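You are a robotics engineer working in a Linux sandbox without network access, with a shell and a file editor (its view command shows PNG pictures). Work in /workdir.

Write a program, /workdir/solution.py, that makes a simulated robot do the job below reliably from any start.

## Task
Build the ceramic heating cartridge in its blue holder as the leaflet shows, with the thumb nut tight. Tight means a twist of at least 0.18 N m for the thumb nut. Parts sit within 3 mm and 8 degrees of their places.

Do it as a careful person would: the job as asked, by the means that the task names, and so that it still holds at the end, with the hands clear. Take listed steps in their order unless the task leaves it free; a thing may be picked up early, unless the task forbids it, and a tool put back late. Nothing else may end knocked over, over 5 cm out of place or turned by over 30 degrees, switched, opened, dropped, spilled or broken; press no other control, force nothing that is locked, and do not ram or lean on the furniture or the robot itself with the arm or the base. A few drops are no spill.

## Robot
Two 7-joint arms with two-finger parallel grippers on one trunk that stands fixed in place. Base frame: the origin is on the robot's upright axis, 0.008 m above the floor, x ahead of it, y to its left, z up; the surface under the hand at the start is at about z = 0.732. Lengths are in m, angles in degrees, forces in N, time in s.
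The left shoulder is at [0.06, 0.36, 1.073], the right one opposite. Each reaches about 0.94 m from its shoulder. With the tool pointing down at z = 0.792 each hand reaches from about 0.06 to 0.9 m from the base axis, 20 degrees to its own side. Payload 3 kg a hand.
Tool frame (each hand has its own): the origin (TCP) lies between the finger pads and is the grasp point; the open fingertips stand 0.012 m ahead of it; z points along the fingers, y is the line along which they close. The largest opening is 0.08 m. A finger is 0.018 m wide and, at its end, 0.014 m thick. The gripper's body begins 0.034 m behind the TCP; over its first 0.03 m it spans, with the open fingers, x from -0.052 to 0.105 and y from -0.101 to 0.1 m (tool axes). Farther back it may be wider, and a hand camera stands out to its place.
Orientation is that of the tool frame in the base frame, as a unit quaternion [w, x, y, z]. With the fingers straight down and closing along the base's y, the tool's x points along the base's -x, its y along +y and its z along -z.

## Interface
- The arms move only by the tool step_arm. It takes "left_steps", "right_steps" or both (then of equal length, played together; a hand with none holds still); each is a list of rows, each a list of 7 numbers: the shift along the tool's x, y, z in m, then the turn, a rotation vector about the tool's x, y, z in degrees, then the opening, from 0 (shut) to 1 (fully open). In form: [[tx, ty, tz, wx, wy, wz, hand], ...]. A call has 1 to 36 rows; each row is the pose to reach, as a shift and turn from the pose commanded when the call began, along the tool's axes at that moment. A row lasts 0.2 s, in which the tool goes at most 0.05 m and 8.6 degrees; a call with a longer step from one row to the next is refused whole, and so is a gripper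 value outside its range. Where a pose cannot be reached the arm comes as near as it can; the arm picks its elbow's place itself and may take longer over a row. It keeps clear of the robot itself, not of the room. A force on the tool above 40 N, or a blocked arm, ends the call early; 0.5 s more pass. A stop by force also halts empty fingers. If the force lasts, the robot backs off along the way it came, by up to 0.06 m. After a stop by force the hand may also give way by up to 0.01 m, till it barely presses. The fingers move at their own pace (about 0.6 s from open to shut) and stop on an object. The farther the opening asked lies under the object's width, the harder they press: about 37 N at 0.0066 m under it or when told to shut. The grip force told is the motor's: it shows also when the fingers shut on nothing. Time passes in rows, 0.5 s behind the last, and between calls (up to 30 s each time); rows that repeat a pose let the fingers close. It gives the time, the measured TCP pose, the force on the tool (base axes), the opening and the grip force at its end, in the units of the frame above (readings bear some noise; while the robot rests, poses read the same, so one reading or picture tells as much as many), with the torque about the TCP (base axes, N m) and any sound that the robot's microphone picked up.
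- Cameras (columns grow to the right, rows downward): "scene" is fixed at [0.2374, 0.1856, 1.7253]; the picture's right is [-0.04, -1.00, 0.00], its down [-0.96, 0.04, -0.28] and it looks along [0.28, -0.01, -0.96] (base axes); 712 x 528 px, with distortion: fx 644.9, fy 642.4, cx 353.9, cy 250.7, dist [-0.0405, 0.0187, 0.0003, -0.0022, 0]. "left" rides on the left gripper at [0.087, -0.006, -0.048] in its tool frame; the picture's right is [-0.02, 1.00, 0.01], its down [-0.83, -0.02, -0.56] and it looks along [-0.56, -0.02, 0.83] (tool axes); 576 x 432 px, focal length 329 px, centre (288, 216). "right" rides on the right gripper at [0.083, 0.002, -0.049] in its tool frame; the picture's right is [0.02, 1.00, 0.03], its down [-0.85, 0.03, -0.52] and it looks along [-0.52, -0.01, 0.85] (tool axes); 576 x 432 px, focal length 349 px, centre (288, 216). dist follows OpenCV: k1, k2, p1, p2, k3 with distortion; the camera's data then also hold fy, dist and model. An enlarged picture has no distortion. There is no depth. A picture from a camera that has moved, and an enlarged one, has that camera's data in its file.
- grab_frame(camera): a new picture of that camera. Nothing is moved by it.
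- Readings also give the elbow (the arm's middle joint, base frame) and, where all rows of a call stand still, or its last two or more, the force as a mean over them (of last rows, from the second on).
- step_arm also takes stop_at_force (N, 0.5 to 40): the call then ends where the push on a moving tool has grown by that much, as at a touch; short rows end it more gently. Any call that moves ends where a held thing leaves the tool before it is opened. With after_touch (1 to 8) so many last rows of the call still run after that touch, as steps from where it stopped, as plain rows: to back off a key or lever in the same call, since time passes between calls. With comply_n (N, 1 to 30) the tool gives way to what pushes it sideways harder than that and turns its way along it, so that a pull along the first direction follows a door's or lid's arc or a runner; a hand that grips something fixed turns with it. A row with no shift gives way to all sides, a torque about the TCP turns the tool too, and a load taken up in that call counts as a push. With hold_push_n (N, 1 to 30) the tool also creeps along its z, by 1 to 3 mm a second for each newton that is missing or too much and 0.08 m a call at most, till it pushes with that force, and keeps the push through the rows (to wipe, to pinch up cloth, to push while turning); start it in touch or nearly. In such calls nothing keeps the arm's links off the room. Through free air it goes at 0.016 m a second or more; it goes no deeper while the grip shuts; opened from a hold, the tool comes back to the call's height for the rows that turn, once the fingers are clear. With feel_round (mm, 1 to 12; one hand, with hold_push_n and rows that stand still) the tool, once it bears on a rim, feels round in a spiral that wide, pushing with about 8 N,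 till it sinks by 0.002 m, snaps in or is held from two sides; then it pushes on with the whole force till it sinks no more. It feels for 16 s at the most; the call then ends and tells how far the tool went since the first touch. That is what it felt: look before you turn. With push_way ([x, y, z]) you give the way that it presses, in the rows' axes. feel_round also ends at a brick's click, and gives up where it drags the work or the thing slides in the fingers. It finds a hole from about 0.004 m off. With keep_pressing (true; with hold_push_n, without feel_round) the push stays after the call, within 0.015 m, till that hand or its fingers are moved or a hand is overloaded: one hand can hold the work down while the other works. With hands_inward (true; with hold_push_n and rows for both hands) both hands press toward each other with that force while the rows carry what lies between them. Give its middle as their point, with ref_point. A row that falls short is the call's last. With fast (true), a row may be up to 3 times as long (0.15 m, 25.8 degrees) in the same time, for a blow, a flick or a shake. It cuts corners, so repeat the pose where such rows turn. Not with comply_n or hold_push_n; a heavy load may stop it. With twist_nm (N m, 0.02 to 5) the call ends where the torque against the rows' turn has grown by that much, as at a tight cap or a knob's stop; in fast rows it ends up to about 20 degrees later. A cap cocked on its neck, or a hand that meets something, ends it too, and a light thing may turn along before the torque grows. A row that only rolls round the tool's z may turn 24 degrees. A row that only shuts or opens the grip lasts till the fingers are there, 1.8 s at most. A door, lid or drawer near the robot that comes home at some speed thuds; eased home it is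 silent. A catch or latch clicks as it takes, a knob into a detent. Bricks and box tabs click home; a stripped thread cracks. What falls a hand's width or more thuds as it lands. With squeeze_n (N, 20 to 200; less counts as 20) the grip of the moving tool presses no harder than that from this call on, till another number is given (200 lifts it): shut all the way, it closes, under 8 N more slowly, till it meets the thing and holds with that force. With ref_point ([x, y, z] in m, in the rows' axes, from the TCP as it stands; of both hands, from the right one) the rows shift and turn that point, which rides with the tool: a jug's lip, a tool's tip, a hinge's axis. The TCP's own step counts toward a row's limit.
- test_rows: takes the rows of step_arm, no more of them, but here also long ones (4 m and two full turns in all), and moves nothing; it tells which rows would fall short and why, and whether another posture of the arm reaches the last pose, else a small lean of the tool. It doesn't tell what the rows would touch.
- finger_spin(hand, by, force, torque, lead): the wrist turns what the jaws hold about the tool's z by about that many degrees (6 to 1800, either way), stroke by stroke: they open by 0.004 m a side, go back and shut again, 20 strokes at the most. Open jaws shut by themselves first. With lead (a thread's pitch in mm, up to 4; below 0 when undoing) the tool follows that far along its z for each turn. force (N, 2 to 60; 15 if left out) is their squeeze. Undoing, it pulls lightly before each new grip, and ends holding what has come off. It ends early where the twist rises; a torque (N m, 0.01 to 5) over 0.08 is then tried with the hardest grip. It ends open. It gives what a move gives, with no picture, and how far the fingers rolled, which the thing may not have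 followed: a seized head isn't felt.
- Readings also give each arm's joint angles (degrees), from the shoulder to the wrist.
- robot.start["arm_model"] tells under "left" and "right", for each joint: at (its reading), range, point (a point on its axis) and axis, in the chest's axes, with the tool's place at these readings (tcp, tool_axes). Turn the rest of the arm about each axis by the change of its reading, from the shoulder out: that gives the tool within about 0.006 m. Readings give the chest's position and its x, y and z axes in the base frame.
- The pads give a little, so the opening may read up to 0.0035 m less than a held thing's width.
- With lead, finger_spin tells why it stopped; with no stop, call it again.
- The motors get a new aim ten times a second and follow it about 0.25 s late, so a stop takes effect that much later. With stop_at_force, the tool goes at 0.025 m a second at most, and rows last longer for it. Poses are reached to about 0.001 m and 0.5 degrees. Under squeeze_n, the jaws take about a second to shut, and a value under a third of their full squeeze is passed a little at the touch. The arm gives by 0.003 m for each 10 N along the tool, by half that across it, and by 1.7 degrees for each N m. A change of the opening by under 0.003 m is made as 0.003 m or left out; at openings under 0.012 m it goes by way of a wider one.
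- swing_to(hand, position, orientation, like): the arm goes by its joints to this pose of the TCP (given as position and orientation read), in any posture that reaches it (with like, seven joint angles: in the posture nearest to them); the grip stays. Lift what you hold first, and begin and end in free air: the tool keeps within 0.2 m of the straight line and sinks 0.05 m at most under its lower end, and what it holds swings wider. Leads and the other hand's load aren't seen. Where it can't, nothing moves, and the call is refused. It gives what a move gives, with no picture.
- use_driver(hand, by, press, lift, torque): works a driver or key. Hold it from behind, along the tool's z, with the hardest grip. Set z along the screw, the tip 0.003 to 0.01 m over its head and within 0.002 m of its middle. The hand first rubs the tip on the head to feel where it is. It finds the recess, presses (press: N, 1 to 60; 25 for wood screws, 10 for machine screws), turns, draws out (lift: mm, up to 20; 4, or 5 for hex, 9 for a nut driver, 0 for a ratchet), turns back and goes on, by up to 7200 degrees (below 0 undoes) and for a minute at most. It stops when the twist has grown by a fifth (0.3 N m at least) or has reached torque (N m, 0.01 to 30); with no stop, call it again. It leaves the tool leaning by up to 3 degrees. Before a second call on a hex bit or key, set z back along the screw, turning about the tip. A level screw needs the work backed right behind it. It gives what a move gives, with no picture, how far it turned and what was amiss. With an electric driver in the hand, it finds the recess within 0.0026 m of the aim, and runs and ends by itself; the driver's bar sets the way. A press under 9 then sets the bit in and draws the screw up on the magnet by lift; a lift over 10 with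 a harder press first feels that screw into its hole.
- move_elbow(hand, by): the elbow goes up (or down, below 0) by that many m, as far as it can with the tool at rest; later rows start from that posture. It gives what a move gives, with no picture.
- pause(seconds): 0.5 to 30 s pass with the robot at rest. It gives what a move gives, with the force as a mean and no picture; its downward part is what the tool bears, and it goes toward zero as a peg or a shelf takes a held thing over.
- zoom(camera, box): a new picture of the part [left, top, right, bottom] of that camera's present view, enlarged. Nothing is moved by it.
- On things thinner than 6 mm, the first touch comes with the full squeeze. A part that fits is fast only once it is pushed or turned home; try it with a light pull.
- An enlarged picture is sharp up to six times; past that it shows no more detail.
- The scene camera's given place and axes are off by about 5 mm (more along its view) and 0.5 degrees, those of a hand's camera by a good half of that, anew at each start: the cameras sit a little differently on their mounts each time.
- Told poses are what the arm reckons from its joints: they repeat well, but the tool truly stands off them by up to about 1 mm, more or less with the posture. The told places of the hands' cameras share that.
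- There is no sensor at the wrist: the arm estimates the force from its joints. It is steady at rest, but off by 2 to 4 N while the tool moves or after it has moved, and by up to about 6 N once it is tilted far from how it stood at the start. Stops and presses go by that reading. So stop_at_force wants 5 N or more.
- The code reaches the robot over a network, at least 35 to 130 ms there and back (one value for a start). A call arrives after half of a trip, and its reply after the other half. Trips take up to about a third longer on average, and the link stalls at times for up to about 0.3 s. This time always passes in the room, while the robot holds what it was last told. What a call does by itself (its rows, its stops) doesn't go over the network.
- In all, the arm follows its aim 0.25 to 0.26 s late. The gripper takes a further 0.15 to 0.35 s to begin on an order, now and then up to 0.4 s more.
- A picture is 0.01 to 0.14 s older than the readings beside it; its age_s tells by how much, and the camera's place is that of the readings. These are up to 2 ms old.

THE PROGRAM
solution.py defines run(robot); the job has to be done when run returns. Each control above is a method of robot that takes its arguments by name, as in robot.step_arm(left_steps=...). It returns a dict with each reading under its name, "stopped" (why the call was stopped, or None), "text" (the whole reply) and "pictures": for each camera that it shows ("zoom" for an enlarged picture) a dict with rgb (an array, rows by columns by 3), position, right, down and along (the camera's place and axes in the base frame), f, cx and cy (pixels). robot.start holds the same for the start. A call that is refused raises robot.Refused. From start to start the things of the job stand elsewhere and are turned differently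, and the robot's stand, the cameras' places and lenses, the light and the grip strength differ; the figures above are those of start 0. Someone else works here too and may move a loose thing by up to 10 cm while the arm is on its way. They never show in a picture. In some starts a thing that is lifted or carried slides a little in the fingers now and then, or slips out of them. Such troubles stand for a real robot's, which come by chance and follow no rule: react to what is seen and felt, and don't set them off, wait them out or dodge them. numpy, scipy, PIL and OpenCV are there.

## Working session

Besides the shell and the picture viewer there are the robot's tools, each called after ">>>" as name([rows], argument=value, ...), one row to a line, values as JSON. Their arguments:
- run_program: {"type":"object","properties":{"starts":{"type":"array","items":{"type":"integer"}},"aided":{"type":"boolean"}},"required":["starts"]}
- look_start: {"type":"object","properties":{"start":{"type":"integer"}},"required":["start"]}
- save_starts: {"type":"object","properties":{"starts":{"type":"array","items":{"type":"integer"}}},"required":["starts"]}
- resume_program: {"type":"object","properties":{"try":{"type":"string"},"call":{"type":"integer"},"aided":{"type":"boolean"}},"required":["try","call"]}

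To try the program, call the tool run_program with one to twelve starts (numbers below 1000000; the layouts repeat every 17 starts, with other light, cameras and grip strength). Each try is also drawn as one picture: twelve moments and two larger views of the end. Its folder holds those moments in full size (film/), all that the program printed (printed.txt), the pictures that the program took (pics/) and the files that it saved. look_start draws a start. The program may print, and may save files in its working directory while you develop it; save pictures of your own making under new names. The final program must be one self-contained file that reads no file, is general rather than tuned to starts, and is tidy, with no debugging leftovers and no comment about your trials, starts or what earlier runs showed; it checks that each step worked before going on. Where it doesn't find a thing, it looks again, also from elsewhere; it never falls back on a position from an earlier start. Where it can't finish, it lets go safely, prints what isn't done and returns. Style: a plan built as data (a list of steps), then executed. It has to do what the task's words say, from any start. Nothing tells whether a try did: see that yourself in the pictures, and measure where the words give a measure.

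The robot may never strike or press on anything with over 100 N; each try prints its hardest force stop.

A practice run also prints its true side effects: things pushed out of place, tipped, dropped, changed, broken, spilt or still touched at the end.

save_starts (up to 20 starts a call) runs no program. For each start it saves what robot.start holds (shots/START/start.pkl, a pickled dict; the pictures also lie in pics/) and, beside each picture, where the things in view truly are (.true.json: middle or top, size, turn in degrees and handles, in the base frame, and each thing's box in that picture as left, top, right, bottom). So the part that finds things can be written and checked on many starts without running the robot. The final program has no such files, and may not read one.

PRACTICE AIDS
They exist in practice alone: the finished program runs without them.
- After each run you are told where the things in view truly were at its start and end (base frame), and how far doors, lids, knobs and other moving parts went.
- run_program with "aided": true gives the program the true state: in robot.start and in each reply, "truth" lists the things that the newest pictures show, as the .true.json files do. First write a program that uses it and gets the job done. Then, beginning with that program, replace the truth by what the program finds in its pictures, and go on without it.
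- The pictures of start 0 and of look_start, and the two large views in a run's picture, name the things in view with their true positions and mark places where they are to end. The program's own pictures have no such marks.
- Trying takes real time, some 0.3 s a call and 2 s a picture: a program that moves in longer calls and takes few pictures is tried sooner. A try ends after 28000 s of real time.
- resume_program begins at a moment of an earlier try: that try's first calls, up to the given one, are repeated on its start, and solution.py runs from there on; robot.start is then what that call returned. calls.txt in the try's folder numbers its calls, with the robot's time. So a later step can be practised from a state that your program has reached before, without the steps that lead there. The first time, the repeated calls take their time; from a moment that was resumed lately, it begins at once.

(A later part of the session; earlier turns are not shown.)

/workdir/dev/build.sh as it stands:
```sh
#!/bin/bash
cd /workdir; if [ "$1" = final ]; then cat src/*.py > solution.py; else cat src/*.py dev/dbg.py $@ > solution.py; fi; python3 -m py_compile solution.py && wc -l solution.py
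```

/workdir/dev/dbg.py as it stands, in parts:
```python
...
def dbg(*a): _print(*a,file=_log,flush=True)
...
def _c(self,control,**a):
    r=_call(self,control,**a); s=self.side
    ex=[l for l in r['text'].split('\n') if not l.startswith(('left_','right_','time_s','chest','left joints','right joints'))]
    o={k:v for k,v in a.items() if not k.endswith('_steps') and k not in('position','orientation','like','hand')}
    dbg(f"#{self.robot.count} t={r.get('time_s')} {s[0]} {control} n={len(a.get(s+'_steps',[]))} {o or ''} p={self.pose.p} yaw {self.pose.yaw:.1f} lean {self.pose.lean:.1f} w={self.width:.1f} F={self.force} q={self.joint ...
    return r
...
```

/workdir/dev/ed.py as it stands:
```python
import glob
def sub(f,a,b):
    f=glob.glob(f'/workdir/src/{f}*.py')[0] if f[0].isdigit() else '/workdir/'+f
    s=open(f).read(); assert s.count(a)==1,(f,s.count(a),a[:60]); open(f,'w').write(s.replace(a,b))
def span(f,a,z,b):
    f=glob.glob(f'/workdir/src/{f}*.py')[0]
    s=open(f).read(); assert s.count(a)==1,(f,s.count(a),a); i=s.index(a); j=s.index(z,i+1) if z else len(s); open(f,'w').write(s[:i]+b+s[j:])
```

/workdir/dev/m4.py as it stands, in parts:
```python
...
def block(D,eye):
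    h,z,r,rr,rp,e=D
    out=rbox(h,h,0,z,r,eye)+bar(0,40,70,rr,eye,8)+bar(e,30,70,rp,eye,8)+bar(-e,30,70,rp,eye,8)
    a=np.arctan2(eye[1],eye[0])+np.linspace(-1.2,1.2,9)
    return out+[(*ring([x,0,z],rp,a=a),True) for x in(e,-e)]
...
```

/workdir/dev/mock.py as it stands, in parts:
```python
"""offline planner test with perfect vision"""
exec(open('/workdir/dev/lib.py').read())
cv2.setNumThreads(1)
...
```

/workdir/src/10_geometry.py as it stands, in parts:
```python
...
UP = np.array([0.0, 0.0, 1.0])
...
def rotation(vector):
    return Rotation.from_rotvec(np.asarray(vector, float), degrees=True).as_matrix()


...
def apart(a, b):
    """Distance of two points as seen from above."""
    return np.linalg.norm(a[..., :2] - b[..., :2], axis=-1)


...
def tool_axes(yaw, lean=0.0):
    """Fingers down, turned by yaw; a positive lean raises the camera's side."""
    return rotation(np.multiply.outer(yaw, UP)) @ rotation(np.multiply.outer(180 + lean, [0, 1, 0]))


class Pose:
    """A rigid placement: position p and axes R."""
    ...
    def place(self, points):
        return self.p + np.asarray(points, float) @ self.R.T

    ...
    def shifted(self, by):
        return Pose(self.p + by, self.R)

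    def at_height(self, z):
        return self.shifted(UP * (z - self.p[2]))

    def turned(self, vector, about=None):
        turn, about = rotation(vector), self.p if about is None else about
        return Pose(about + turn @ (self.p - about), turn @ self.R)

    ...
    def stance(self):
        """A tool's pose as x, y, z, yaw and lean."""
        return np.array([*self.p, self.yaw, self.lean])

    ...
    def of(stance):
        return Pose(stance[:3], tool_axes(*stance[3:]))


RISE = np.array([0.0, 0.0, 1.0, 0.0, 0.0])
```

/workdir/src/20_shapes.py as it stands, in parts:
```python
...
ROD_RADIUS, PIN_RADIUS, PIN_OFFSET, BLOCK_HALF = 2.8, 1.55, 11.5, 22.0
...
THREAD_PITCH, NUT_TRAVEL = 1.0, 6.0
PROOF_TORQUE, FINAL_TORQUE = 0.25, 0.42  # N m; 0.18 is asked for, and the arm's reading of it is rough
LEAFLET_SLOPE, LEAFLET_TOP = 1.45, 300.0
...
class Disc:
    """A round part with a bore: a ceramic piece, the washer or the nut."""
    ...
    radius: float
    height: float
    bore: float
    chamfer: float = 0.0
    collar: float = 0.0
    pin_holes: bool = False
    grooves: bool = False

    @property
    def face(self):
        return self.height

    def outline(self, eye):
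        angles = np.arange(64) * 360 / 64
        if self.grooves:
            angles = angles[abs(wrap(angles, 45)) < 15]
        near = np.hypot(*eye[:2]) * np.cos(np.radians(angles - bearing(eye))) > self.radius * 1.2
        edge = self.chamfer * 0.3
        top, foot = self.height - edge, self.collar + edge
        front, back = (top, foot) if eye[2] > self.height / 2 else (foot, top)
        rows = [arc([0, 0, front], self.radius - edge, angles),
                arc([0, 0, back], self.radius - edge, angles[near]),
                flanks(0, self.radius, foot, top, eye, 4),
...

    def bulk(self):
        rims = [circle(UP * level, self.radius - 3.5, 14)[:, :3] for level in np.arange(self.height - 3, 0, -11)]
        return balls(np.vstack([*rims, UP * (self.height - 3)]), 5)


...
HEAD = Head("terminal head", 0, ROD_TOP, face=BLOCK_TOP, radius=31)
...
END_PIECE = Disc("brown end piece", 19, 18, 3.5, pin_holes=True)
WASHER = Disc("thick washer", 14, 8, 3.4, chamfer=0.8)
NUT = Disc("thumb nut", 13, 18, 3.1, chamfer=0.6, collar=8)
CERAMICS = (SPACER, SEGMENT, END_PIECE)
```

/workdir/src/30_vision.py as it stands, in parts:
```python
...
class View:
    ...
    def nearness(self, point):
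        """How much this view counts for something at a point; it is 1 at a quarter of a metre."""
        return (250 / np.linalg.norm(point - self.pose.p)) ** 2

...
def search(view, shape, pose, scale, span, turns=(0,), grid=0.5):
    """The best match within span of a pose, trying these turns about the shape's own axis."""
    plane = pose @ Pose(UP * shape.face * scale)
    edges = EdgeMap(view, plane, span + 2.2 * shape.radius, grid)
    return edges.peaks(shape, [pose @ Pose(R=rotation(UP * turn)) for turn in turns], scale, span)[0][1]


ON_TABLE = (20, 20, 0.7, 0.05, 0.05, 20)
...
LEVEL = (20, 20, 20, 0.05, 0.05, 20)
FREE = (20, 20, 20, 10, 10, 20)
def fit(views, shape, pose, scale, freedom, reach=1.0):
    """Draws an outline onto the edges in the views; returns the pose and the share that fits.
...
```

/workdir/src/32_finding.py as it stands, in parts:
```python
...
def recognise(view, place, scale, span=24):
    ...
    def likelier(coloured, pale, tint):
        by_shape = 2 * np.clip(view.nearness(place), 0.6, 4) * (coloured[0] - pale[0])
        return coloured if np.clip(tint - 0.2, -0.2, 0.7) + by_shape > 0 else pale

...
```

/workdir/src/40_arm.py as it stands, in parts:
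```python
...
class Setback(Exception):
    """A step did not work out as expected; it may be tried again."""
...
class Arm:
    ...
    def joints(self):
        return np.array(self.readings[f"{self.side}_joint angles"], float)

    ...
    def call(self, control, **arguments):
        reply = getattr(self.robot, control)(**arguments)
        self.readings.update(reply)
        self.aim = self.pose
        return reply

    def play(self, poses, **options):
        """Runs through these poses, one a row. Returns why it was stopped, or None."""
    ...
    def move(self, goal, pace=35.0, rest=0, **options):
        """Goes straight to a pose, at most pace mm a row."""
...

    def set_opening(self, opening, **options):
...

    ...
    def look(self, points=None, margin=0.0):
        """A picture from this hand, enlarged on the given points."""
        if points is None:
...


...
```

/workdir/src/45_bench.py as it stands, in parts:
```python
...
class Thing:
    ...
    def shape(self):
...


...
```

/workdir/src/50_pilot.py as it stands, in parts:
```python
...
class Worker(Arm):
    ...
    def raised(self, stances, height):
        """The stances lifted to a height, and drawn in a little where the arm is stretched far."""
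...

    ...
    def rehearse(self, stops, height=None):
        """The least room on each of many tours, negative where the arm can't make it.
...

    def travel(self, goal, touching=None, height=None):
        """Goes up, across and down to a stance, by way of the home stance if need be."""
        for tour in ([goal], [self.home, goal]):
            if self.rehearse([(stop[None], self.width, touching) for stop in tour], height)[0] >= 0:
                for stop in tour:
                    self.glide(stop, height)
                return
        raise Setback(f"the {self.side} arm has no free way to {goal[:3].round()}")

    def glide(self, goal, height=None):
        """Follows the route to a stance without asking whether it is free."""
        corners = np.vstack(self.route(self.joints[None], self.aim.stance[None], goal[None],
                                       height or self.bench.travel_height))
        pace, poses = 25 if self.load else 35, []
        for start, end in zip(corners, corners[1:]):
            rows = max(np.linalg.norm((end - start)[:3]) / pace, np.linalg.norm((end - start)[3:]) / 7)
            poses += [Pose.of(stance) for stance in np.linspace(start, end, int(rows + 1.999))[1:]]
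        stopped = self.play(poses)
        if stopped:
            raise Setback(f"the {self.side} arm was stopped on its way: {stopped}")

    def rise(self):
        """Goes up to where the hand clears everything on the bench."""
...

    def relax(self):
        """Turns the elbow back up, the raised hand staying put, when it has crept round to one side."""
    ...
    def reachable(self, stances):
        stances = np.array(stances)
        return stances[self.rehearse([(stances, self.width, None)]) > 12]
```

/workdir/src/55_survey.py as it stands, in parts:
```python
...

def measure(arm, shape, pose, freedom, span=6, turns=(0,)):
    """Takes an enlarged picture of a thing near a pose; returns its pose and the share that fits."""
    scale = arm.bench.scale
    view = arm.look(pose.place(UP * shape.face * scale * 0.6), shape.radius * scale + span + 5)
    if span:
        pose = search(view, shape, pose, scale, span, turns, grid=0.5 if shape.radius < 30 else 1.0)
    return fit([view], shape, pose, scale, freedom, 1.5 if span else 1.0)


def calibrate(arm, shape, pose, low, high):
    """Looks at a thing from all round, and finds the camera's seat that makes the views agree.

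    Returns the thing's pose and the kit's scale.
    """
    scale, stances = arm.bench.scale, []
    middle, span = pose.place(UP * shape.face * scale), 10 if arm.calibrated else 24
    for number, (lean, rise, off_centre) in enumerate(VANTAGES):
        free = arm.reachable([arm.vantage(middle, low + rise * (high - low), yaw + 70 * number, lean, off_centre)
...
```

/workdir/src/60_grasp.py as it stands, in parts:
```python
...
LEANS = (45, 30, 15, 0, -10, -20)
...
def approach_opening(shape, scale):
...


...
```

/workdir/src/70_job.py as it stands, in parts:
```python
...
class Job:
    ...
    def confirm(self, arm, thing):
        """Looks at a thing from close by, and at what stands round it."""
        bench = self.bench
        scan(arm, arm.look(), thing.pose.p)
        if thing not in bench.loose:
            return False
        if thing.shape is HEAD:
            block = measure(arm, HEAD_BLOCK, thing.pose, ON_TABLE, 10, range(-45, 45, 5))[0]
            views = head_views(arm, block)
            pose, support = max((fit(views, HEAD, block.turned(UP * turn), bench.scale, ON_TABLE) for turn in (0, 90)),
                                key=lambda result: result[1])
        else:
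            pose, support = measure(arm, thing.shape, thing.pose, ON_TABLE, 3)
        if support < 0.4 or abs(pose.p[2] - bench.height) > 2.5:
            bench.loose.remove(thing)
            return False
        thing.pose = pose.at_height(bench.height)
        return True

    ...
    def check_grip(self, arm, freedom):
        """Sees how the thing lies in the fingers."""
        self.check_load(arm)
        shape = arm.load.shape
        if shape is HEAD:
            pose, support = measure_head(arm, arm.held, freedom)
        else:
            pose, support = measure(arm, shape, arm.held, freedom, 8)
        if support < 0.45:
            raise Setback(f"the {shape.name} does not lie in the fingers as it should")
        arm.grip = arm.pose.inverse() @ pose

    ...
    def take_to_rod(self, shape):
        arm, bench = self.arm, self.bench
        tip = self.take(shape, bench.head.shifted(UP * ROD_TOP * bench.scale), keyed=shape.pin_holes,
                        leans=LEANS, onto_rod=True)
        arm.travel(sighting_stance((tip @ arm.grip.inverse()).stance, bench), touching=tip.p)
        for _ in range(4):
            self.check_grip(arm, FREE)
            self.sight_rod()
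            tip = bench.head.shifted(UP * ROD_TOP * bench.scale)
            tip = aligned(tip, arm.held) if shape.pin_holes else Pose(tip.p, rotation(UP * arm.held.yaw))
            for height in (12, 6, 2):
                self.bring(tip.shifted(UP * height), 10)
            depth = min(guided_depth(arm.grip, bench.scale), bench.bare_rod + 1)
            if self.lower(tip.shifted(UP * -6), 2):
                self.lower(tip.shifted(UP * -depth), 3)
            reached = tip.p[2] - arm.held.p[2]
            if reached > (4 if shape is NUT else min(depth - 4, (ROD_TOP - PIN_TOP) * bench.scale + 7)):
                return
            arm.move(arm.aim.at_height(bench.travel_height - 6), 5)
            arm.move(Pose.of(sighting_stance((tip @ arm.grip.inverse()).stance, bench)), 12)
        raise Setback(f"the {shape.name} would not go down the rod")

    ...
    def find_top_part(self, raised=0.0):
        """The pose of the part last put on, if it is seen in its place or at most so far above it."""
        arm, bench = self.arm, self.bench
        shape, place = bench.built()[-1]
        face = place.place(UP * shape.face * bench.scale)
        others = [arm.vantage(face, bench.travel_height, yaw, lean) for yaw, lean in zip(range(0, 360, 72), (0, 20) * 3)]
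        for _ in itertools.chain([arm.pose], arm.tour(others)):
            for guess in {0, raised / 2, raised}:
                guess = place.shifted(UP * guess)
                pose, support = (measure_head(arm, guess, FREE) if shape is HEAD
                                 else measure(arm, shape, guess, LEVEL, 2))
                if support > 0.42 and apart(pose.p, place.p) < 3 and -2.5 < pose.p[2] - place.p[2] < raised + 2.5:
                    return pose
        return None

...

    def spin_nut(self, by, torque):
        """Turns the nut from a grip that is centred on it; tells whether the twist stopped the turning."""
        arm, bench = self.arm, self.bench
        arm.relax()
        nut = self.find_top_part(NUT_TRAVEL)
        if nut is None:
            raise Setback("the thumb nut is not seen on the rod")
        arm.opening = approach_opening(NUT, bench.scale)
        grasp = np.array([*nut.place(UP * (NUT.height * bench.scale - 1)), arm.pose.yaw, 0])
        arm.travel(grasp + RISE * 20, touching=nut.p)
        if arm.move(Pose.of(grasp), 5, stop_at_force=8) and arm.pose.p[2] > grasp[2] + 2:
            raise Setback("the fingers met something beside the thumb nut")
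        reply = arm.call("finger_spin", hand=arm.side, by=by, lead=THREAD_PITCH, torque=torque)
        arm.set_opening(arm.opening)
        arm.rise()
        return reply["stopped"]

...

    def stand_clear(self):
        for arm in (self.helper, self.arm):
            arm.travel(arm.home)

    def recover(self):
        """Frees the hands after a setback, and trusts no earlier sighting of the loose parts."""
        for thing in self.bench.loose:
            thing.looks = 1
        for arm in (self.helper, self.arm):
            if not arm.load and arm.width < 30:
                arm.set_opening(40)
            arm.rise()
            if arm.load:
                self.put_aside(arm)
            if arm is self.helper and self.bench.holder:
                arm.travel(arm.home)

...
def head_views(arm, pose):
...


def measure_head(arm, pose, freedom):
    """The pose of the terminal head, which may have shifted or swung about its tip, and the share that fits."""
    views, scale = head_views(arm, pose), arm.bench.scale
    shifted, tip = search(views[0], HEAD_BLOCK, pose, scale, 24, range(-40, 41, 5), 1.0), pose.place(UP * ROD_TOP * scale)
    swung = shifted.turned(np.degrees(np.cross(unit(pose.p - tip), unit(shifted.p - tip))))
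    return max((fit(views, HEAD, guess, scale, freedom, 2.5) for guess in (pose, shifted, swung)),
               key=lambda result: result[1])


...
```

View /tmp/m.png

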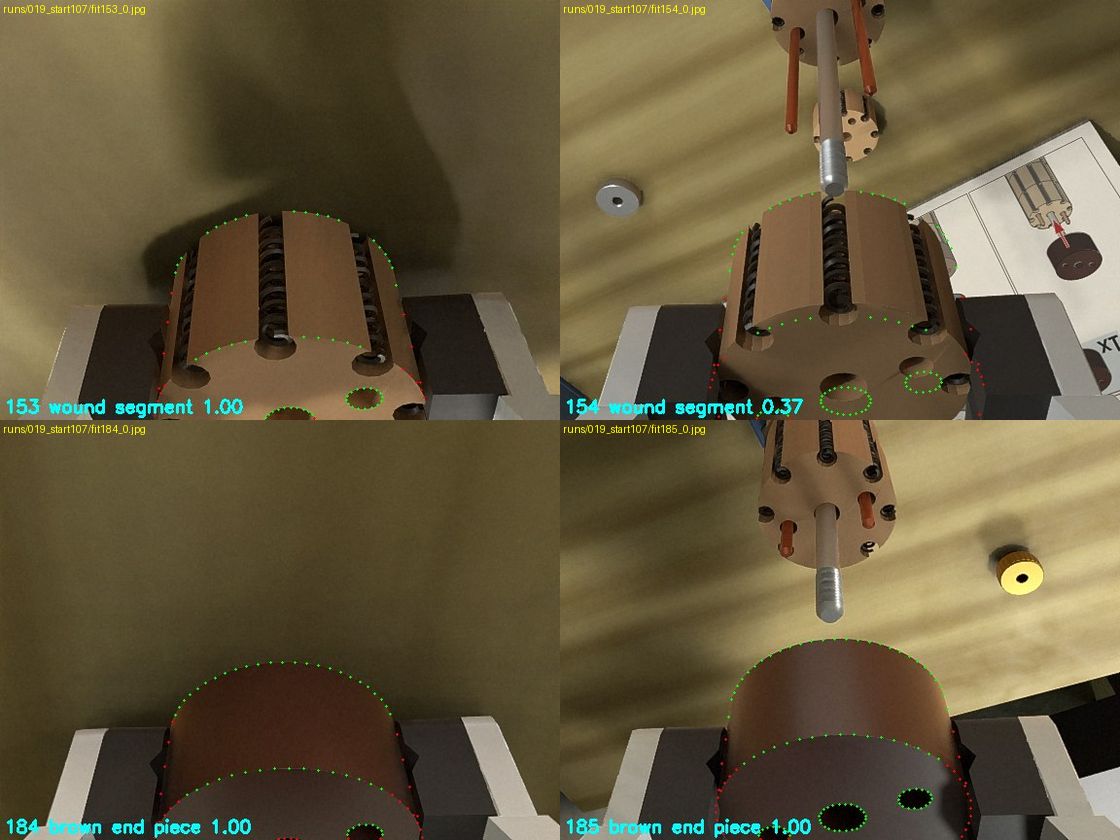

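```bash
cd /workdir && cat > /tmp/e1.py <<'EOF'
import sys; sys.path.insert(0,'/workdir/dev')
from ed import *
sub('20','PROOF_TORQUE, FINAL_TORQUE = 0.25, 0.42','PROOF_TORQUE, FINAL_TORQUE = 0.22, 0.35')
sub('20','WASHER = Disc("thick washer", 14, 8, 3.4, chamfer=0.8)','WASHER = Disc("thick washer", 14, 8, 3.5, chamfer=0.4)')
sub('20','3.1, chamfer=0.6, collar=8)','3.2, chamfer=0.3, collar=8)')
span('55','def measure(arm','def calibrate','''def measure(arm, shape, pose, freedom, span=6, turns=(0,), lifts=(0,)):
    """Takes an enlarged picture of a thing near a pose; returns its pose and the share that fits."""
    scale = arm.bench.scale
    view = arm.look(pose.place(UP * shape.face * scale * 0.6), shape.radius * scale + span + 5)
    if not span:
        return fit([view], shape, pose, scale, freedom)
    guesses = [search(view, shape, pose.shifted(UP * lift), scale, span, turns, 0.5 if shape.radius < 30 else 1.0)
               for lift in lifts]
    return best_fit([view], shape, guesses, scale, freedom, 1.5)


''')
s=open('/workdir/src/30_vision.py').read()
open('/workdir/src/30_vision.py','w').write(s+'''

def best_fit(views, shape, guesses, scale, freedom, reach=1.0):
    """The best of the fits from several guesses; the earlier ones are the likelier."""
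    fits = [fit(views, shape, guess, scale, freedom, reach) for guess in guesses]
    return fits[np.argmax([support - 0.02 * number for number, (_, support) in enumerate(fits)])]
''')
sub('70','''            views = head_views(arm, block)
            pose, support = max((fit(views, HEAD, block.turned(UP * turn), bench.scale, ON_TABLE) for turn in (0, 90)),
                                key=lambda result: result[1])
''','''            guesses = [block, block.turned(UP * 90)]
            pose, support = best_fit(head_views(arm, block), HEAD, guesses, bench.scale, ON_TABLE)
''')
sub('70','''    return max((fit(views, HEAD, guess, scale, freedom, 2.5) for guess in (pose, shifted, swung)),
               key=lambda result: result[1])
''','''    return best_fit(views, HEAD, [pose, shifted, swung], scale, freedom, 2.5)
''')
sub('70','measure(arm, shape, arm.held, freedom, 8)','measure(arm, shape, arm.held, freedom, 10, lifts=(0, -4, -8) if freedom is FREE else (0,))')
sub('70','''            for guess in {0, raised / 2, raised}:
                guess = place.shifted(UP * guess)
                pose, support = (measure_head(arm, guess, FREE) if shape is HEAD
                                 else measure(arm, shape, guess, LEVEL, 2))
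                if support > 0.42 and apart(pose.p, place.p) < 3 and -2.5 < pose.p[2] - place.p[2] < raised + 2.5:
                    return pose
''','''            pose, support = (measure_head(arm, place, FREE) if shape is HEAD
                             else measure(arm, shape, place, LEVEL, 2, lifts=np.arange(0, raised + 1, 3)))
            if support > 0.42 and apart(pose.p, place.p) < 3.5 and -3 < pose.p[2] - place.p[2] < raised + 2.5:
                return pose
''')
span('70','    def spin_nut','    def stand_clear','''    def reach_for_nut(self):
        """Brings the open fingers round the nut, with the wrist in the middle of its range."""
        arm, bench = self.arm, self.bench
        arm.rise()
        arm.relax()
        nut = self.find_top_part(NUT_TRAVEL)
        if nut is None:
            raise Setback("the thumb nut is not seen on the rod")
        arm.opening = approach_opening(NUT, bench.scale)
        height = max(nut.p[2] - bench.head.p[2] + NUT.height * bench.scale, bench.stack_top) - 1
        grasp = np.array([*bench.head.place(UP * height), arm.easy_yaw, 0])
        arm.travel(grasp + RISE * 20, touching=nut.p)
        if arm.move(Pose.of(grasp), 5, stop_at_force=8) and arm.pose.p[2] > grasp[2] + 2:
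            raise Setback("the fingers met something beside the thumb nut")

    def wring_nut(self, torque):
        """One slow quarter turn with the hardest grip; tells whether the nut withstood the torque."""
        arm = self.arm
        middle = Pose(arm.aim.p, tool_axes(arm.easy_yaw))
        stroke = [middle @ Pose(R=rotation(UP * roll)) for roll in np.linspace(-44, 44, arm.ROWS_A_CALL)]
        arm.move(stroke[0])
        arm.set_opening(0)
        if arm.width < 1.5 * NUT.radius:
            raise Setback("the thumb nut is not in the fingers")
        stopped = arm.play(stroke, twist_nm=torque)
        arm.set_opening(approach_opening(NUT, self.bench.scale))
        return "torque" in (stopped or "")

    def run_nut_down(self):
        arm = self.arm
        for _ in range(5):
            self.reach_for_nut()
            reply = arm.call("finger_spin", hand=arm.side, by=1080, lead=THREAD_PITCH, torque=PROOF_TORQUE)
            arm.set_opening(arm.opening)
            arm.glide(np.array([*arm.pose.at_height(self.bench.travel_height).p, arm.easy_yaw, 0]))
            if reply["stopped"] and self.find_top_part():
                return
        raise Setback("the thumb nut does not run down")

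    def tighten_nut(self):
        self.run_nut_down()
        self.reach_for_nut()
        stops = 0
        for _ in range(6):
            stops += self.wring_nut(FINAL_TORQUE)
            if stops == 2:
                break

    def check_nut(self):
        firm = self.wring_nut(PROOF_TORQUE) or self.wring_nut(PROOF_TORQUE)
        self.arm.rise()
        if not firm or not self.find_top_part():
            raise Setback("the thumb nut is not tight")

''')
sub('50','''    def bulk(self):
        links''','''    @property
    def easy_yaw(self):
        """The yaw at which the wrist would stand in the middle of its range."""
        return self.pose.yaw + self.linkage.roll_sense * (self.linkage.limits[:, 6].mean() - self.joints[6])

    def bulk(self):
        links''')
span('50','    def travel(self','    def glide','''    def leaves_room(self, stops, wanted, touching=None, height=None):
        """Which of many tours leave the wanted room, or as much as the arm has on rising from here."""
        risen = self.raised(self.pose.stance[None], height or self.bench.travel_height) + RISE
        here, room = (self.rehearse([(stop, self.width, touching) for stop in tour], height) for tour in ([risen], stops))
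        return room >= np.clip(here[0] - 1, -4, wanted)

    def travel(self, goal, touching=None, height=None):
        """Goes up, across and down to a stance, by way of the home stance if need be."""
        for tour in ([goal], [self.home, goal]):
            if self.leaves_room([stop[None] for stop in tour], 0, touching, height)[0]:
                for stop in tour:
                    self.glide(stop, height)
                return
        raise Setback(f"the {self.side} arm has no free way to {goal[:3].round()}")

''')
sub('50','stances[self.rehearse([(stances, self.width, None)]) > 12]','stances[self.leaves_room([stances], 12)]')
sub('32','''        by_shape = 2 * np.clip(view.nearness(place), 0.6, 4) * (coloured[0] - pale[0])
''','''        lead = coloured[0] - pale[0]
        by_shape = 2 * np.clip(view.nearness(place), 0.6, 4) * (lead - 0.8 * np.clip(lead, -0.08, 0.08))
''')
sub('70','''            if not arm.load and arm.width < 30:
''','''            if arm.width < ROD_RADIUS:
                arm.load = None
            if not arm.load and arm.width < 30:
''')
sub('70','''                        leans=LEANS, onto_rod=True)''','''                        leans=LEANS if shape.pin_holes else LEANS[:-2], onto_rod=True)''')
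sub('dev/dbg.py',"w={self.width:.1f} F=","w={self.width:.1f} g={r.get(s+'_finger_force')} F=")
EOF
python3 /tmp/e1.py && dev/build.sh && OMP_NUM_THREADS=1 python3 dev/evrec.py 100 | grep -v ^miss; cat dev/mock.py
```

```text
1786 solution.py
Counter({'ok': 385, 'none': 293, 'miss': 55, 'wrong': 5, 'phantom': 3})
terminal head [0.54 0.59 0.63 0.82]
wound segment [0.56 0.69 0.76 0.96]
brown end piece [0.75 0.76 0.8  0.97]
white spacer [0.65 0.77 0.91 0.98]
thumb nut [0.62 0.68 0.7  0.81]
thick washer [0.59 0.66 0.7  0.8 ]
none [0.23 0.4  0.44 0.92]
wrong 014_start0#36 white spacer ['brown end piece'] [0.85, 0.99, 0.22, 0.2, 0.12, 0.99, 0.86]
phantom 014_start0#200 thumb nut [] [0.18, 0.15, 0.24, 0.47, 0.28, 0.48, 0.33]
phantom 014_start0#273 thumb nut [] [0.28, 0.23, 0.34, 0.47, 0.07, 0.47, 0.29]
phantom 014_start16#209 wound segment [] [0.85, 0.33, 0.26, 0.19, 0.13, 0.92]
wrong d17#31 white spacer ['brown end piece'] [0.83, 0.99, 0.2, 0.14, 0.1, 0.99, 0.83]
wrong d22#29 thick washer ['thumb nut'] [0.23, 0.2, 0.8, 0.69, 0.18, 0.69, 0.81]
wrong d25#5 white spacer ['brown end piece'] [0.86, 0.7, 0.25, 0.2, 0.08, 0.7, 0.86]
wrong d25#32 white spacer ['brown end piece'] [0.85, 0.67, 0.18, 0.19, 0.14, 0.67, 0.85]
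"""offline planner test with perfect vision"""
exec(open('/workdir/dev/lib.py').read())
cv2.setNumThreads(1)
from multiprocessing import Pool
import os
OUT=pickle.load(open('/tmp/out.pkl','rb'))
def world(s):
    f=f'/tmp/world{s}.pkl'
    if not os.path.exists(f):
        D=data(s); V=[mkview(r) for r in D['wide']]
        B=Bench(); B.holder=Pose(*OUT[s][:2]); B.scale=OUT[s][2]; B.height=B.holder.p[2]; B.left_edge,B.front_edge=350,300
        pickle.dump((D['start'],D['truth'],find_fixtures(V,B)),open(f,'wb'))
    return pickle.load(open(f,'rb'))
class Mock:
    def __init__(s,start):
        s.start=start; s.S=dict(start); ch=Pose(np.array(start['chest position'])*1e3); s.rows=0; s.bad=0
        s.K={a:Linkage(start['arm_model'][a],ch,a) for a in('left','right')}
    def pose(s,a): return Pose(np.array(s.S[a+'_position'])*1e3,Rotation.from_quat(np.roll(s.S[a+'_orientation'],-1)).as_matrix())
    def grab_frame(s,camera):
        c=s.pose(camera)@Pose([87,0,-48],Rotation.from_matrix(np.array([[0,1,0],[-.83,0,-.56],[-.56,0,.83]]).T).as_matrix())
        return {'pictures':{camera:dict(position=c.p/1e3,right=c.R[:,0],down=c.R[:,1],along=c.R[:,2],f=340,cx=288,cy=216,rgb=np.zeros((8,8,3)))}}
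    def step_arm(s,**k):
        a='left' if 'left_steps' in k else 'right'; P0=s.pose(a); q=np.array([s.S[a+'_joint angles']])
        for r in k[a+'_steps']:
            P=P0@Pose(np.array(r[:3])*1e3,rotation(r[3:6])); q,ok=s.K[a].follow(q,P.p[None],P.R[None]); s.rows+=1
            s.bad+=np.linalg.norm(s.K[a].forward(q)[2][0]-P.p)>1
        s.S.update({a+'_position':P.p/1e3,a+'_orientation':np.roll(Rotation.from_matrix(P.R).as_quat(),1),a+'_joint angles':q[0],a+'_width':r[6]*.08 or s.w/1e3,'stopped':None}); return s.S
    def swing_to(s,hand,like,**k): s.S[hand+'_joint angles']=like; return s.S
    def finger_spin(s,**k): return {**s.S,'stopped':'twist'}
    def pause(s,**k): return s.S
def sim(a):
    s,seed=a; start,T,F=world(s); R=Mock(start); J=Job(R,[HEAD,*STACK]); B=J.bench; rng=np.random.default_rng(seed*100+s)
    B.holder=Pose(*OUT[s][:2]); B.scale=OUT[s][2]; B.height=B.holder.p[2]; B.left_edge,B.front_edge=350,300; B.fixtures=F
    for t in T:
        for k in KINDS:
            if k.name==t['name']: B.note(k,Pose(np.array(t['centre'])*1e3,rotation(UP*(t['yaw']+(rng.uniform(0,180) if seed else 0)))),1)
    if seed:
        for t in B.loose:
            for _ in range(20):
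                p=t.pose.p+heading(rng.uniform(0,360))*rng.uniform(30,100); O=B.obstacles(but=t.pose.p)
                if (apart(O,p)-O[:,3]).min()>t.shape.radius+8 and B.from_edges(p)>30: t.pose=Pose(p,t.pose.R); break
    notes=[]; G=globals(); pt=PT
    def plan(arm,things,*a,**k):
        r=pt(arm,things,*a,**k)
        if r: R.w=5.6 if r.thing.shape is HEAD else r.thing.shape.radius*2; notes.append(('' if k.get('onto_rod') or k['keyed'] else '>'+arm.side[0].upper())+'!'*('most_fall' in k)+r.thing.shape.name[:3]+'%d'%r.grasp[4])
        return r
    G['plan_transfer']=plan; G['calibrate']=lambda *a:None; G['measure']=lambda arm,shape,pose,*a:(pose,1.)
    Job.confirm=lambda *a:True; Job.check_grip=lambda *a:None; Job.sight_rod=lambda *a:None; Job.top_part_sits=lambda *a:True
    t0=time.time(); J.helper.glide(J.helper.home,SURVEY_HEIGHT); J.arm.glide(np.array([*B.holder.p[:2],1060,-40,0]),1060)
    for shape in [HEAD,*STACK]:
        try: J.seat_head() if shape is HEAD else J.thread(shape)
        except Setback as e:
            notes.append(f'FAIL {e} '+str([(np.round([-(t.pose.p-B.holder.p)@B.front,(t.pose.p-B.holder.p)@B.left]).tolist(),t.pose.p[:2].round().tolist()) for t in B.all_of(shape)])); break
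    print(a,' '.join(notes),'rows',R.rows,'bad',R.bad,'%.0fs'%(time.time()-t0),flush=True)
    return J if __name__!='__main__' else None
PT=plan_transfer
if __name__=='__main__':
    with Pool(2) as P: P.map(sim,[(s,int(k)) for k in sys.argv[1:] for s in range(10,27)],1)
```

>>> run_program(starts=[104,105,109,110,111,112,113,114])

```text
start 104: the program ran to its end; ended at 742 s after 410 calls; force stops 0; side effects: none; picture: runs/025_start104/film.png
truly, at the start (base frame, m): terminal head middle [0.452, 0.193, 0.834], turned 123.0 degrees; white spacer middle [0.613, -0.2, 0.742], turned 119.0 degrees; white spacer middle [0.587, 0.015, 0.742], turned 167.0 degrees; wound segment middle [0.416, 0.141, 0.742], turned 167.0 degrees; wound segment middle [0.494, -0.156, 0.742], turned -136.0 degrees; wound segment middle [0.509, 0.124, 0.742], turned -106.0 degrees; wound segment middle [0.652, 0.436, 0.742], turned 6.0 degrees; brown end piece middle [0.691, 0.251, 0.74], turned -175.0 degrees; thick washer middle [0.691, 0.142, 0.735], turned 58.0 degrees; thumb nut middle [0.683, 0.324, 0.74], turned 81.0 degrees; copper short element middle [0.767, -0.294, 0.796], turned -99.0 degrees
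truly, at the end (base frame, m): terminal head middle [0.617, 0.165, 0.842], turned 79.0 degrees; white spacer middle [0.617, 0.164, 0.779], turned 80.0 degrees; white spacer middle [0.617, 0.164, 0.801], turned 80.0 degrees; wound segment middle [0.617, 0.165, 0.846], turned -100.0 degrees; wound segment middle [0.618, 0.165, 0.824], turned -101.0 degrees; wound segment middle [0.616, 0.165, 0.869], turned -101.0 degrees; wound segment middle [0.616, 0.166, 0.892], turned 79.0 degrees; brown end piece middle [0.616, 0.165, 0.912], turned -101.0 degrees; thick washer middle [0.617, 0.165, 0.925], turned 57.0 degrees; thumb nut middle [0.617, 0.165, 0.939], turned 176.0 degrees; round cover middle [0.647, -0.477, 0.895], turned -99.0 degrees; small boiler middle [0.657, -0.479, 0.806], turned -99.0 degrees; copper short element middle [0.767, -0.294, 0.796], turned -99.0 degrees

start 105: the program ran to its end; ended at 738 s after 470 calls; force stops 0; side effects: none; picture: runs/025_start105/film.png
truly, at the start (base frame, m): terminal head middle [0.639, 0.379, 0.841], turned -13.0 degrees; white spacer middle [0.454, 0.081, 0.756], turned -14.0 degrees; white spacer middle [0.691, 0.321, 0.756], turned 24.0 degrees; wound segment middle [0.449, 0.169, 0.756], turned -91.0 degrees; wound segment middle [0.576, -0.037, 0.756], turned 111.0 degrees; wound segment middle [0.717, 0.091, 0.756], turned -148.0 degrees; wound segment middle [0.739, 0.005, 0.756], turned -53.0 degrees; brown end piece middle [0.741, 0.231, 0.755], turned -18.0 degrees; thick washer middle [0.676, 0.184, 0.75], turned -59.0 degrees; thumb nut middle [0.661, 0.074, 0.755], turned -155.0 degrees; copper short element middle [0.804, -0.274, 0.815], turned -94.0 degrees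; cartridge leaflet middle [0.891, 0.082, 0.873], turned -100.0 degrees; small boiler middle [0.712, -0.469, 0.825], turned -94.0 degrees
truly, at the end (base frame, m): terminal head middle [0.611, 0.169, 0.848], turned -94.0 degrees; white spacer middle [0.611, 0.169, 0.79], turned -95.0 degrees; white spacer middle [0.61, 0.168, 0.811], turned -95.0 degrees; wound segment middle [0.611, 0.169, 0.852], turned -94.0 degrees; wound segment middle [0.61, 0.169, 0.832], turned 86.0 degrees; wound segment middle [0.611, 0.169, 0.894], turned -95.0 degrees; wound segment middle [0.611, 0.169, 0.873], turned -95.0 degrees; brown end piece middle [0.611, 0.169, 0.913], turned -95.0 degrees; thick washer middle [0.611, 0.169, 0.925], turned -61.0 degrees; thumb nut middle [0.611, 0.169, 0.937], turned -112.0 degrees; round cover middle [0.701, -0.468, 0.919], turned -94.0 degrees; small boiler middle [0.712, -0.469, 0.825], turned -94.0 degrees
Trouble with 'put a white spacer on the rod': the white spacer is not in the fingers
Trouble with 'put a thick washer on the rod': neither hand can get at the thick washer

start 109: the program ran to its end; ended at 949 s after 512 calls; force stops 0; side effects: none; picture: runs/025_start109/film.png
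truly, at the start (base frame, m): terminal head middle [0.707, 0.321, 0.843], turned 66.0 degrees; white spacer middle [0.738, 0.033, 0.756], turned 140.0 degrees; white spacer middle [0.723, -0.222, 0.756], turned 104.0 degrees; wound segment middle [0.742, 0.122, 0.756], turned 75.0 degrees; wound segment middle [0.632, -0.074, 0.756], turned -64.0 degrees; wound segment middle [0.69, 0.185, 0.756], turned -88.0 degrees; wound segment middle [0.737, -0.078, 0.756], turned 2.0 degrees; brown end piece middle [0.62, -0.144, 0.754], turned -106.0 degrees; thick washer middle [0.391, -0.101, 0.749], turned 158.0 degrees; thumb nut middle [0.451, -0.009, 0.754], turned 100.0 degrees; copper short element middle [0.78, -0.406, 0.81], turned -101.0 degrees; round cover middle [0.655, -0.587, 0.909], turned -101.0 degrees; small boiler middle [0.666, -0.589, 0.82], turned -101.0 degrees
truly, at the end (base frame, m): terminal head middle [0.642, 0.056, 0.851], turned -100.0 degrees; white spacer middle [0.641, 0.056, 0.791], turned -101.0 degrees; white spacer middle [0.641, 0.055, 0.812], turned 79.0 degrees; wound segment middle [0.642, 0.056, 0.877], turned 75.0 degrees; wound segment middle [0.642, 0.056, 0.834], turned -102.0 degrees; wound segment middle [0.641, 0.057, 0.856], turned -102.0 degrees; wound segment middle [0.642, 0.057, 0.899], turned 79.0 degrees; brown end piece middle [0.642, 0.056, 0.918], turned -101.0 degrees; thick washer middle [0.642, 0.056, 0.931], turned 154.0 degrees; thumb nut middle [0.642, 0.056, 0.944], turned -66.0 degrees; round cover middle [0.655, -0.587, 0.909], turned -101.0 degrees; small boiler middle [0.666, -0.589, 0.82], turned -101.0 degrees; copper short element middle [0.78, -0.406, 0.81], turned -101.0 degrees
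Trouble with 'screw the thumb nut tight': the thumb nut is not tight

start 110: the program ran to its end; ended at 842 s after 488 calls; force stops 0; side effects: none; picture: runs/025_start110/film.png
truly, at the start (base frame, m): terminal head middle [0.567, 0.274, 0.828], turned -10.0 degrees; white spacer middle [0.462, 0.064, 0.741], turned -59.0 degrees; white spacer middle [0.63, -0.21, 0.741], turned 171.0 degrees; wound segment middle [0.564, 0.13, 0.741], turned 173.0 degrees; wound segment middle [0.725, 0.244, 0.741], turned 87.0 degrees; wound segment middle [0.698, -0.064, 0.741], turned -144.0 degrees; wound segment middle [0.791, 0.077, 0.741], turned -16.0 degrees; brown end piece middle [0.503, 0.137, 0.739], turned -27.0 degrees; thick washer middle [0.763, 0.199, 0.734], turned 50.0 degrees; thumb nut middle [0.624, -0.126, 0.739], turned 80.0 degrees; copper short element middle [0.814, -0.36, 0.796], turned -97.0 degrees; round cover middle [0.702, -0.549, 0.894], turned -97.0 degrees
truly, at the end (base frame, m): terminal head middle [0.646, 0.093, 0.836], turned -97.0 degrees; white spacer middle [0.646, 0.092, 0.797], turned -97.0 degrees; white spacer middle [0.647, 0.093, 0.776], turned -97.0 degrees; wound segment middle [0.647, 0.093, 0.862], turned -98.0 degrees; wound segment middle [0.647, 0.093, 0.841], turned 82.0 degrees; wound segment middle [0.647, 0.093, 0.819], turned -97.0 degrees; wound segment middle [0.647, 0.092, 0.884], turned -97.0 degrees; brown end piece middle [0.647, 0.093, 0.903], turned -98.0 degrees; thick washer middle [0.647, 0.093, 0.916], turned 49.0 degrees; thumb nut middle [0.646, 0.093, 0.929], turned -85.0 degrees; round cover middle [0.702, -0.549, 0.894], turned -97.0 degrees; small boiler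 middle [0.713, -0.55, 0.805], turned -97.0 degrees
Trouble with 'screw the thumb nut tight': the thumb nut is not tight
Trouble with 'screw the thumb nut tight': the thumb nut is not tight

start 111: the program ran to its end; ended at 789 s after 444 calls; force stops 0; side effects: none; picture: runs/025_start111/film.png
truly, at the start (base frame, m): terminal head middle [0.548, 0.478, 0.849], turned 127.0 degrees; white spacer middle [0.682, 0.306, 0.755], turned -24.0 degrees; white spacer middle [0.544, 0.398, 0.755], turned -60.0 degrees; wound segment middle [0.402, 0.294, 0.755], turned -12.0 degrees; wound segment middle [0.581, 0.144, 0.755], turned -21.0 degrees; wound segment middle [0.733, 0.566, 0.755], turned -149.0 degrees; wound segment middle [0.445, 0.217, 0.755], turned 76.0 degrees; brown end piece middle [0.729, -0.081, 0.753], turned -115.0 degrees; thick washer middle [0.65, 0.049, 0.748], turned 58.0 degrees; thumb nut middle [0.465, 0.014, 0.753], turned 144.0 degrees; copper short element middle [0.869, -0.134, 0.811], turned -82.0 degrees; round cover middle [0.809, -0.345, 0.912], turned -82.0 degrees; cartridge leaflet middle [0.873, 0.243, 0.878], turned -85.0 degrees
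truly, at the end (base frame, m): terminal head middle [0.588, 0.26, 0.857], turned 97.0 degrees; white spacer middle [0.589, 0.26, 0.816], turned -84.0 degrees; white spacer middle [0.588, 0.259, 0.793], turned -84.0 degrees; wound segment middle [0.589, 0.26, 0.908], turned -84.0 degrees; wound segment middle [0.589, 0.26, 0.839], turned -83.0 degrees; wound segment middle [0.589, 0.259, 0.885], turned 95.0 degrees; wound segment middle [0.588, 0.26, 0.862], turned 97.0 degrees; brown end piece middle [0.589, 0.26, 0.929], turned -84.0 degrees; thick washer middle [0.589, 0.26, 0.942], turned 56.0 degrees; thumb nut middle [0.588, 0.26, 0.956], turned 44.0 degrees; round cover middle [0.809, -0.345, 0.912], turned -82.0 degrees
Trouble with 'screw the thumb nut tight': the thumb nut is not tight

start 112: the program ran to its end; ended at 782 s after 563 calls; force stops 0; side effects: none; picture: runs/025_start112/film.png
truly, at the start (base frame, m): terminal head middle [0.327, 0.345, 0.857], turned 43.0 degrees; white spacer middle [0.34, 0.171, 0.761], turned -93.0 degrees; white spacer middle [0.595, 0.025, 0.761], turned -44.0 degrees; wound segment middle [0.452, 0.422, 0.761], turned -14.0 degrees; wound segment middle [0.542, 0.398, 0.761], turned 109.0 degrees; wound segment middle [0.668, 0.505, 0.761], turned -81.0 degrees; wound segment middle [0.594, 0.339, 0.761], turned -16.0 degrees; brown end piece middle [0.483, -0.058, 0.759], turned -3.0 degrees; thick washer middle [0.625, 0.298, 0.753], turned 131.0 degrees; thumb nut middle [0.561, -0.059, 0.759], turned -102.0 degrees; cartridge leaflet middle [0.813, 0.122, 0.879], turned -92.0 degrees
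truly, at the end (base frame, m): terminal head middle [0.509, 0.227, 0.866], turned 93.0 degrees; white spacer middle [0.509, 0.226, 0.8], turned -87.0 degrees; white spacer middle [0.51, 0.226, 0.823], turned -87.0 degrees; wound segment middle [0.509, 0.227, 0.895], turned -87.0 degrees; wound segment middle [0.51, 0.227, 0.871], turned 92.0 degrees; wound segment middle [0.509, 0.226, 0.847], turned -87.0 degrees; wound segment middle [0.509, 0.227, 0.918], turned -87.0 degrees; brown end piece middle [0.51, 0.226, 0.94], turned 93.0 degrees; thick washer middle [0.509, 0.226, 0.954], turned 70.0 degrees; thumb nut middle [0.509, 0.227, 0.968], turned -88.0 degrees; round cover middle [0.699, -0.388, 0.914], turned -85.0 degrees; small boiler middle [0.709, -0.387, 0.824], turned -85.0 degrees
Trouble with 'seat the terminal head in the holder': the terminal head caught on the pocket's rim
Trouble with 'seat the terminal head in the holder': the terminal head is not in the fingers
Trouble with 'put a thick washer on the rod': the left arm was stopped on its way: stopped in row 10 (left hand): the held thing left the tool; the commanded pose is now the measured one
Trouble with 'put a thick washer on the rod': the left arm was stopped on its way: stopped in row 3 (left hand): the held thing left the tool; the commanded pose is now the measured one

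start 113: the program ran to its end; ended at 1071 s after 569 calls; force stops 0; side effects: none; picture: runs/025_start113/film.png
truly, at the start (base frame, m): terminal head middle [0.422, 0.539, 0.839], turned 114.0 degrees; white spacer middle [0.497, 0.499, 0.75], turned 107.0 degrees; white spacer middle [0.713, 0.515, 0.75], turned -80.0 degrees; wound segment middle [0.673, 0.02, 0.75], turned 32.0 degrees; wound segment middle [0.485, 0.37, 0.75], turned 100.0 degrees; wound segment middle [0.564, 0.236, 0.75], turned 122.0 degrees; wound segment middle [0.711, 0.372, 0.75], turned 154.0 degrees; brown end piece middle [0.649, 0.487, 0.748], turned -170.0 degrees; thick washer middle [0.569, 0.127, 0.743], turned -90.0 degrees; thumb nut middle [0.658, 0.302, 0.748], turned -2.0 degrees; copper short element middle [0.861, 0.001, 0.805], turned -79.0 degrees; round cover middle [0.81, -0.212, 0.903], turned -79.0 degrees; small boiler middle [0.82, -0.21, 0.814], turned -79.0 degrees; cartridge leaflet middle [0.877, 0.327, 0.862], turned -83.0 degrees
truly, at the end (base frame, m): terminal head middle [0.564, 0.382, 0.847], turned 100.0 degrees; white spacer middle [0.563, 0.382, 0.786], turned 100.0 degrees; white spacer middle [0.564, 0.382, 0.808], turned -80.0 degrees; wound segment middle [0.564, 0.382, 0.829], turned 100.0 degrees; wound segment middle [0.564, 0.383, 0.873], turned 100.0 degrees; wound segment middle [0.563, 0.382, 0.895], turned 99.0 degrees; wound segment middle [0.564, 0.382, 0.851], turned 100.0 degrees; brown end piece middle [0.563, 0.382, 0.915], turned 100.0 degrees; thick washer middle [0.563, 0.382, 0.928], turned -93.0 degrees; thumb nut middle [0.564, 0.382, 0.941], turned -179.0 degrees
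Trouble with 'put a wound segment on the rod': the left arm was stopped on its way: stopped in row 8 (left hand): the held thing left the tool; the commanded pose is now the measured one
Trouble with 'screw the thumb nut tight': the thumb nut is not tight
Trouble with 'screw the thumb nut tight': the thumb nut is not tight
Trouble with 'screw the thumb nut tight': the thumb nut is not tight

start 114: the program ran to its end; ended at 773 s after 947 calls; force stops 0; side effects: cart coil3 was dropped, not set down; picture: runs/025_start114/film.png
truly, at the start (base frame, m): terminal head middle [0.372, 0.215, 0.834], turned -98.0 degrees; white spacer middle [0.405, 0.459, 0.747], turned 175.0 degrees; white spacer middle [0.443, 0.265, 0.747], turned 124.0 degrees; wound segment middle [0.636, -0.08, 0.747], turned -40.0 degrees; wound segment middle [0.445, 0.035, 0.747], turned -50.0 degrees; wound segment middle [0.537, 0.356, 0.747], turned 90.0 degrees; wound segment middle [0.533, 0.096, 0.747], turned 56.0 degrees; brown end piece middle [0.445, 0.34, 0.745], turned -16.0 degrees; thick washer middle [0.611, 0.261, 0.74], turned -85.0 degrees; thumb nut middle [0.542, -0.012, 0.745], turned -121.0 degrees; cartridge leaflet middle [0.796, 0.313, 0.869], turned -83.0 degrees; copper short element middle [0.772, -0.186, 0.802], turned -85.0 degrees
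truly, at the end (base frame, m): terminal head middle [0.512, 0.221, 0.841], turned -85.0 degrees; white spacer middle [0.511, 0.221, 0.782], turned 94.0 degrees; white spacer middle [0.512, 0.221, 0.803], turned 95.0 degrees; wound segment middle [0.512, 0.221, 0.868], turned -85.0 degrees; wound segment middle [0.511, 0.22, 0.846], turned -85.0 degrees; wound segment middle [0.512, 0.221, 0.825], turned 95.0 degrees; wound segment middle [0.535, 0.079, 0.755], turned 161.0 degrees; brown end piece middle [0.445, 0.34, 0.745], turned -16.0 degrees; thick washer middle [0.611, 0.261, 0.74], turned -85.0 degrees; thumb nut middle [0.542, -0.012, 0.745], turned -121.0 degrees; round cover middle [0.702, -0.394, 0.901], turned -85.0 degrees; cartridge leaflet middle [0.796, 0.313, 0.869], turned -83.0 degrees; small boiler middle [0.713, -0.393, 0.812], turned -85.0 degrees
Trouble with 'put a wound segment on the rod': the left arm was stopped on its way: stopped in row 5 (left hand): the held thing left the tool; the commanded pose is now the measured one
Trouble with 'put a wound segment on the rod': no wound segment is in sight
Trouble with 'put a wound segment on the rod': no wound segment is in sight
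Trouble with 'put a wound segment on the rod': no wound segment is in sight
Trouble with 'put a wound segment on the rod': no wound segment is in sight
Not done: put a wound segment on the rod; put a brown end piece on the rod; put a thick washer on the rod; put a thumb nut on the rod; screw the thumb nut tight; take the hands away
```

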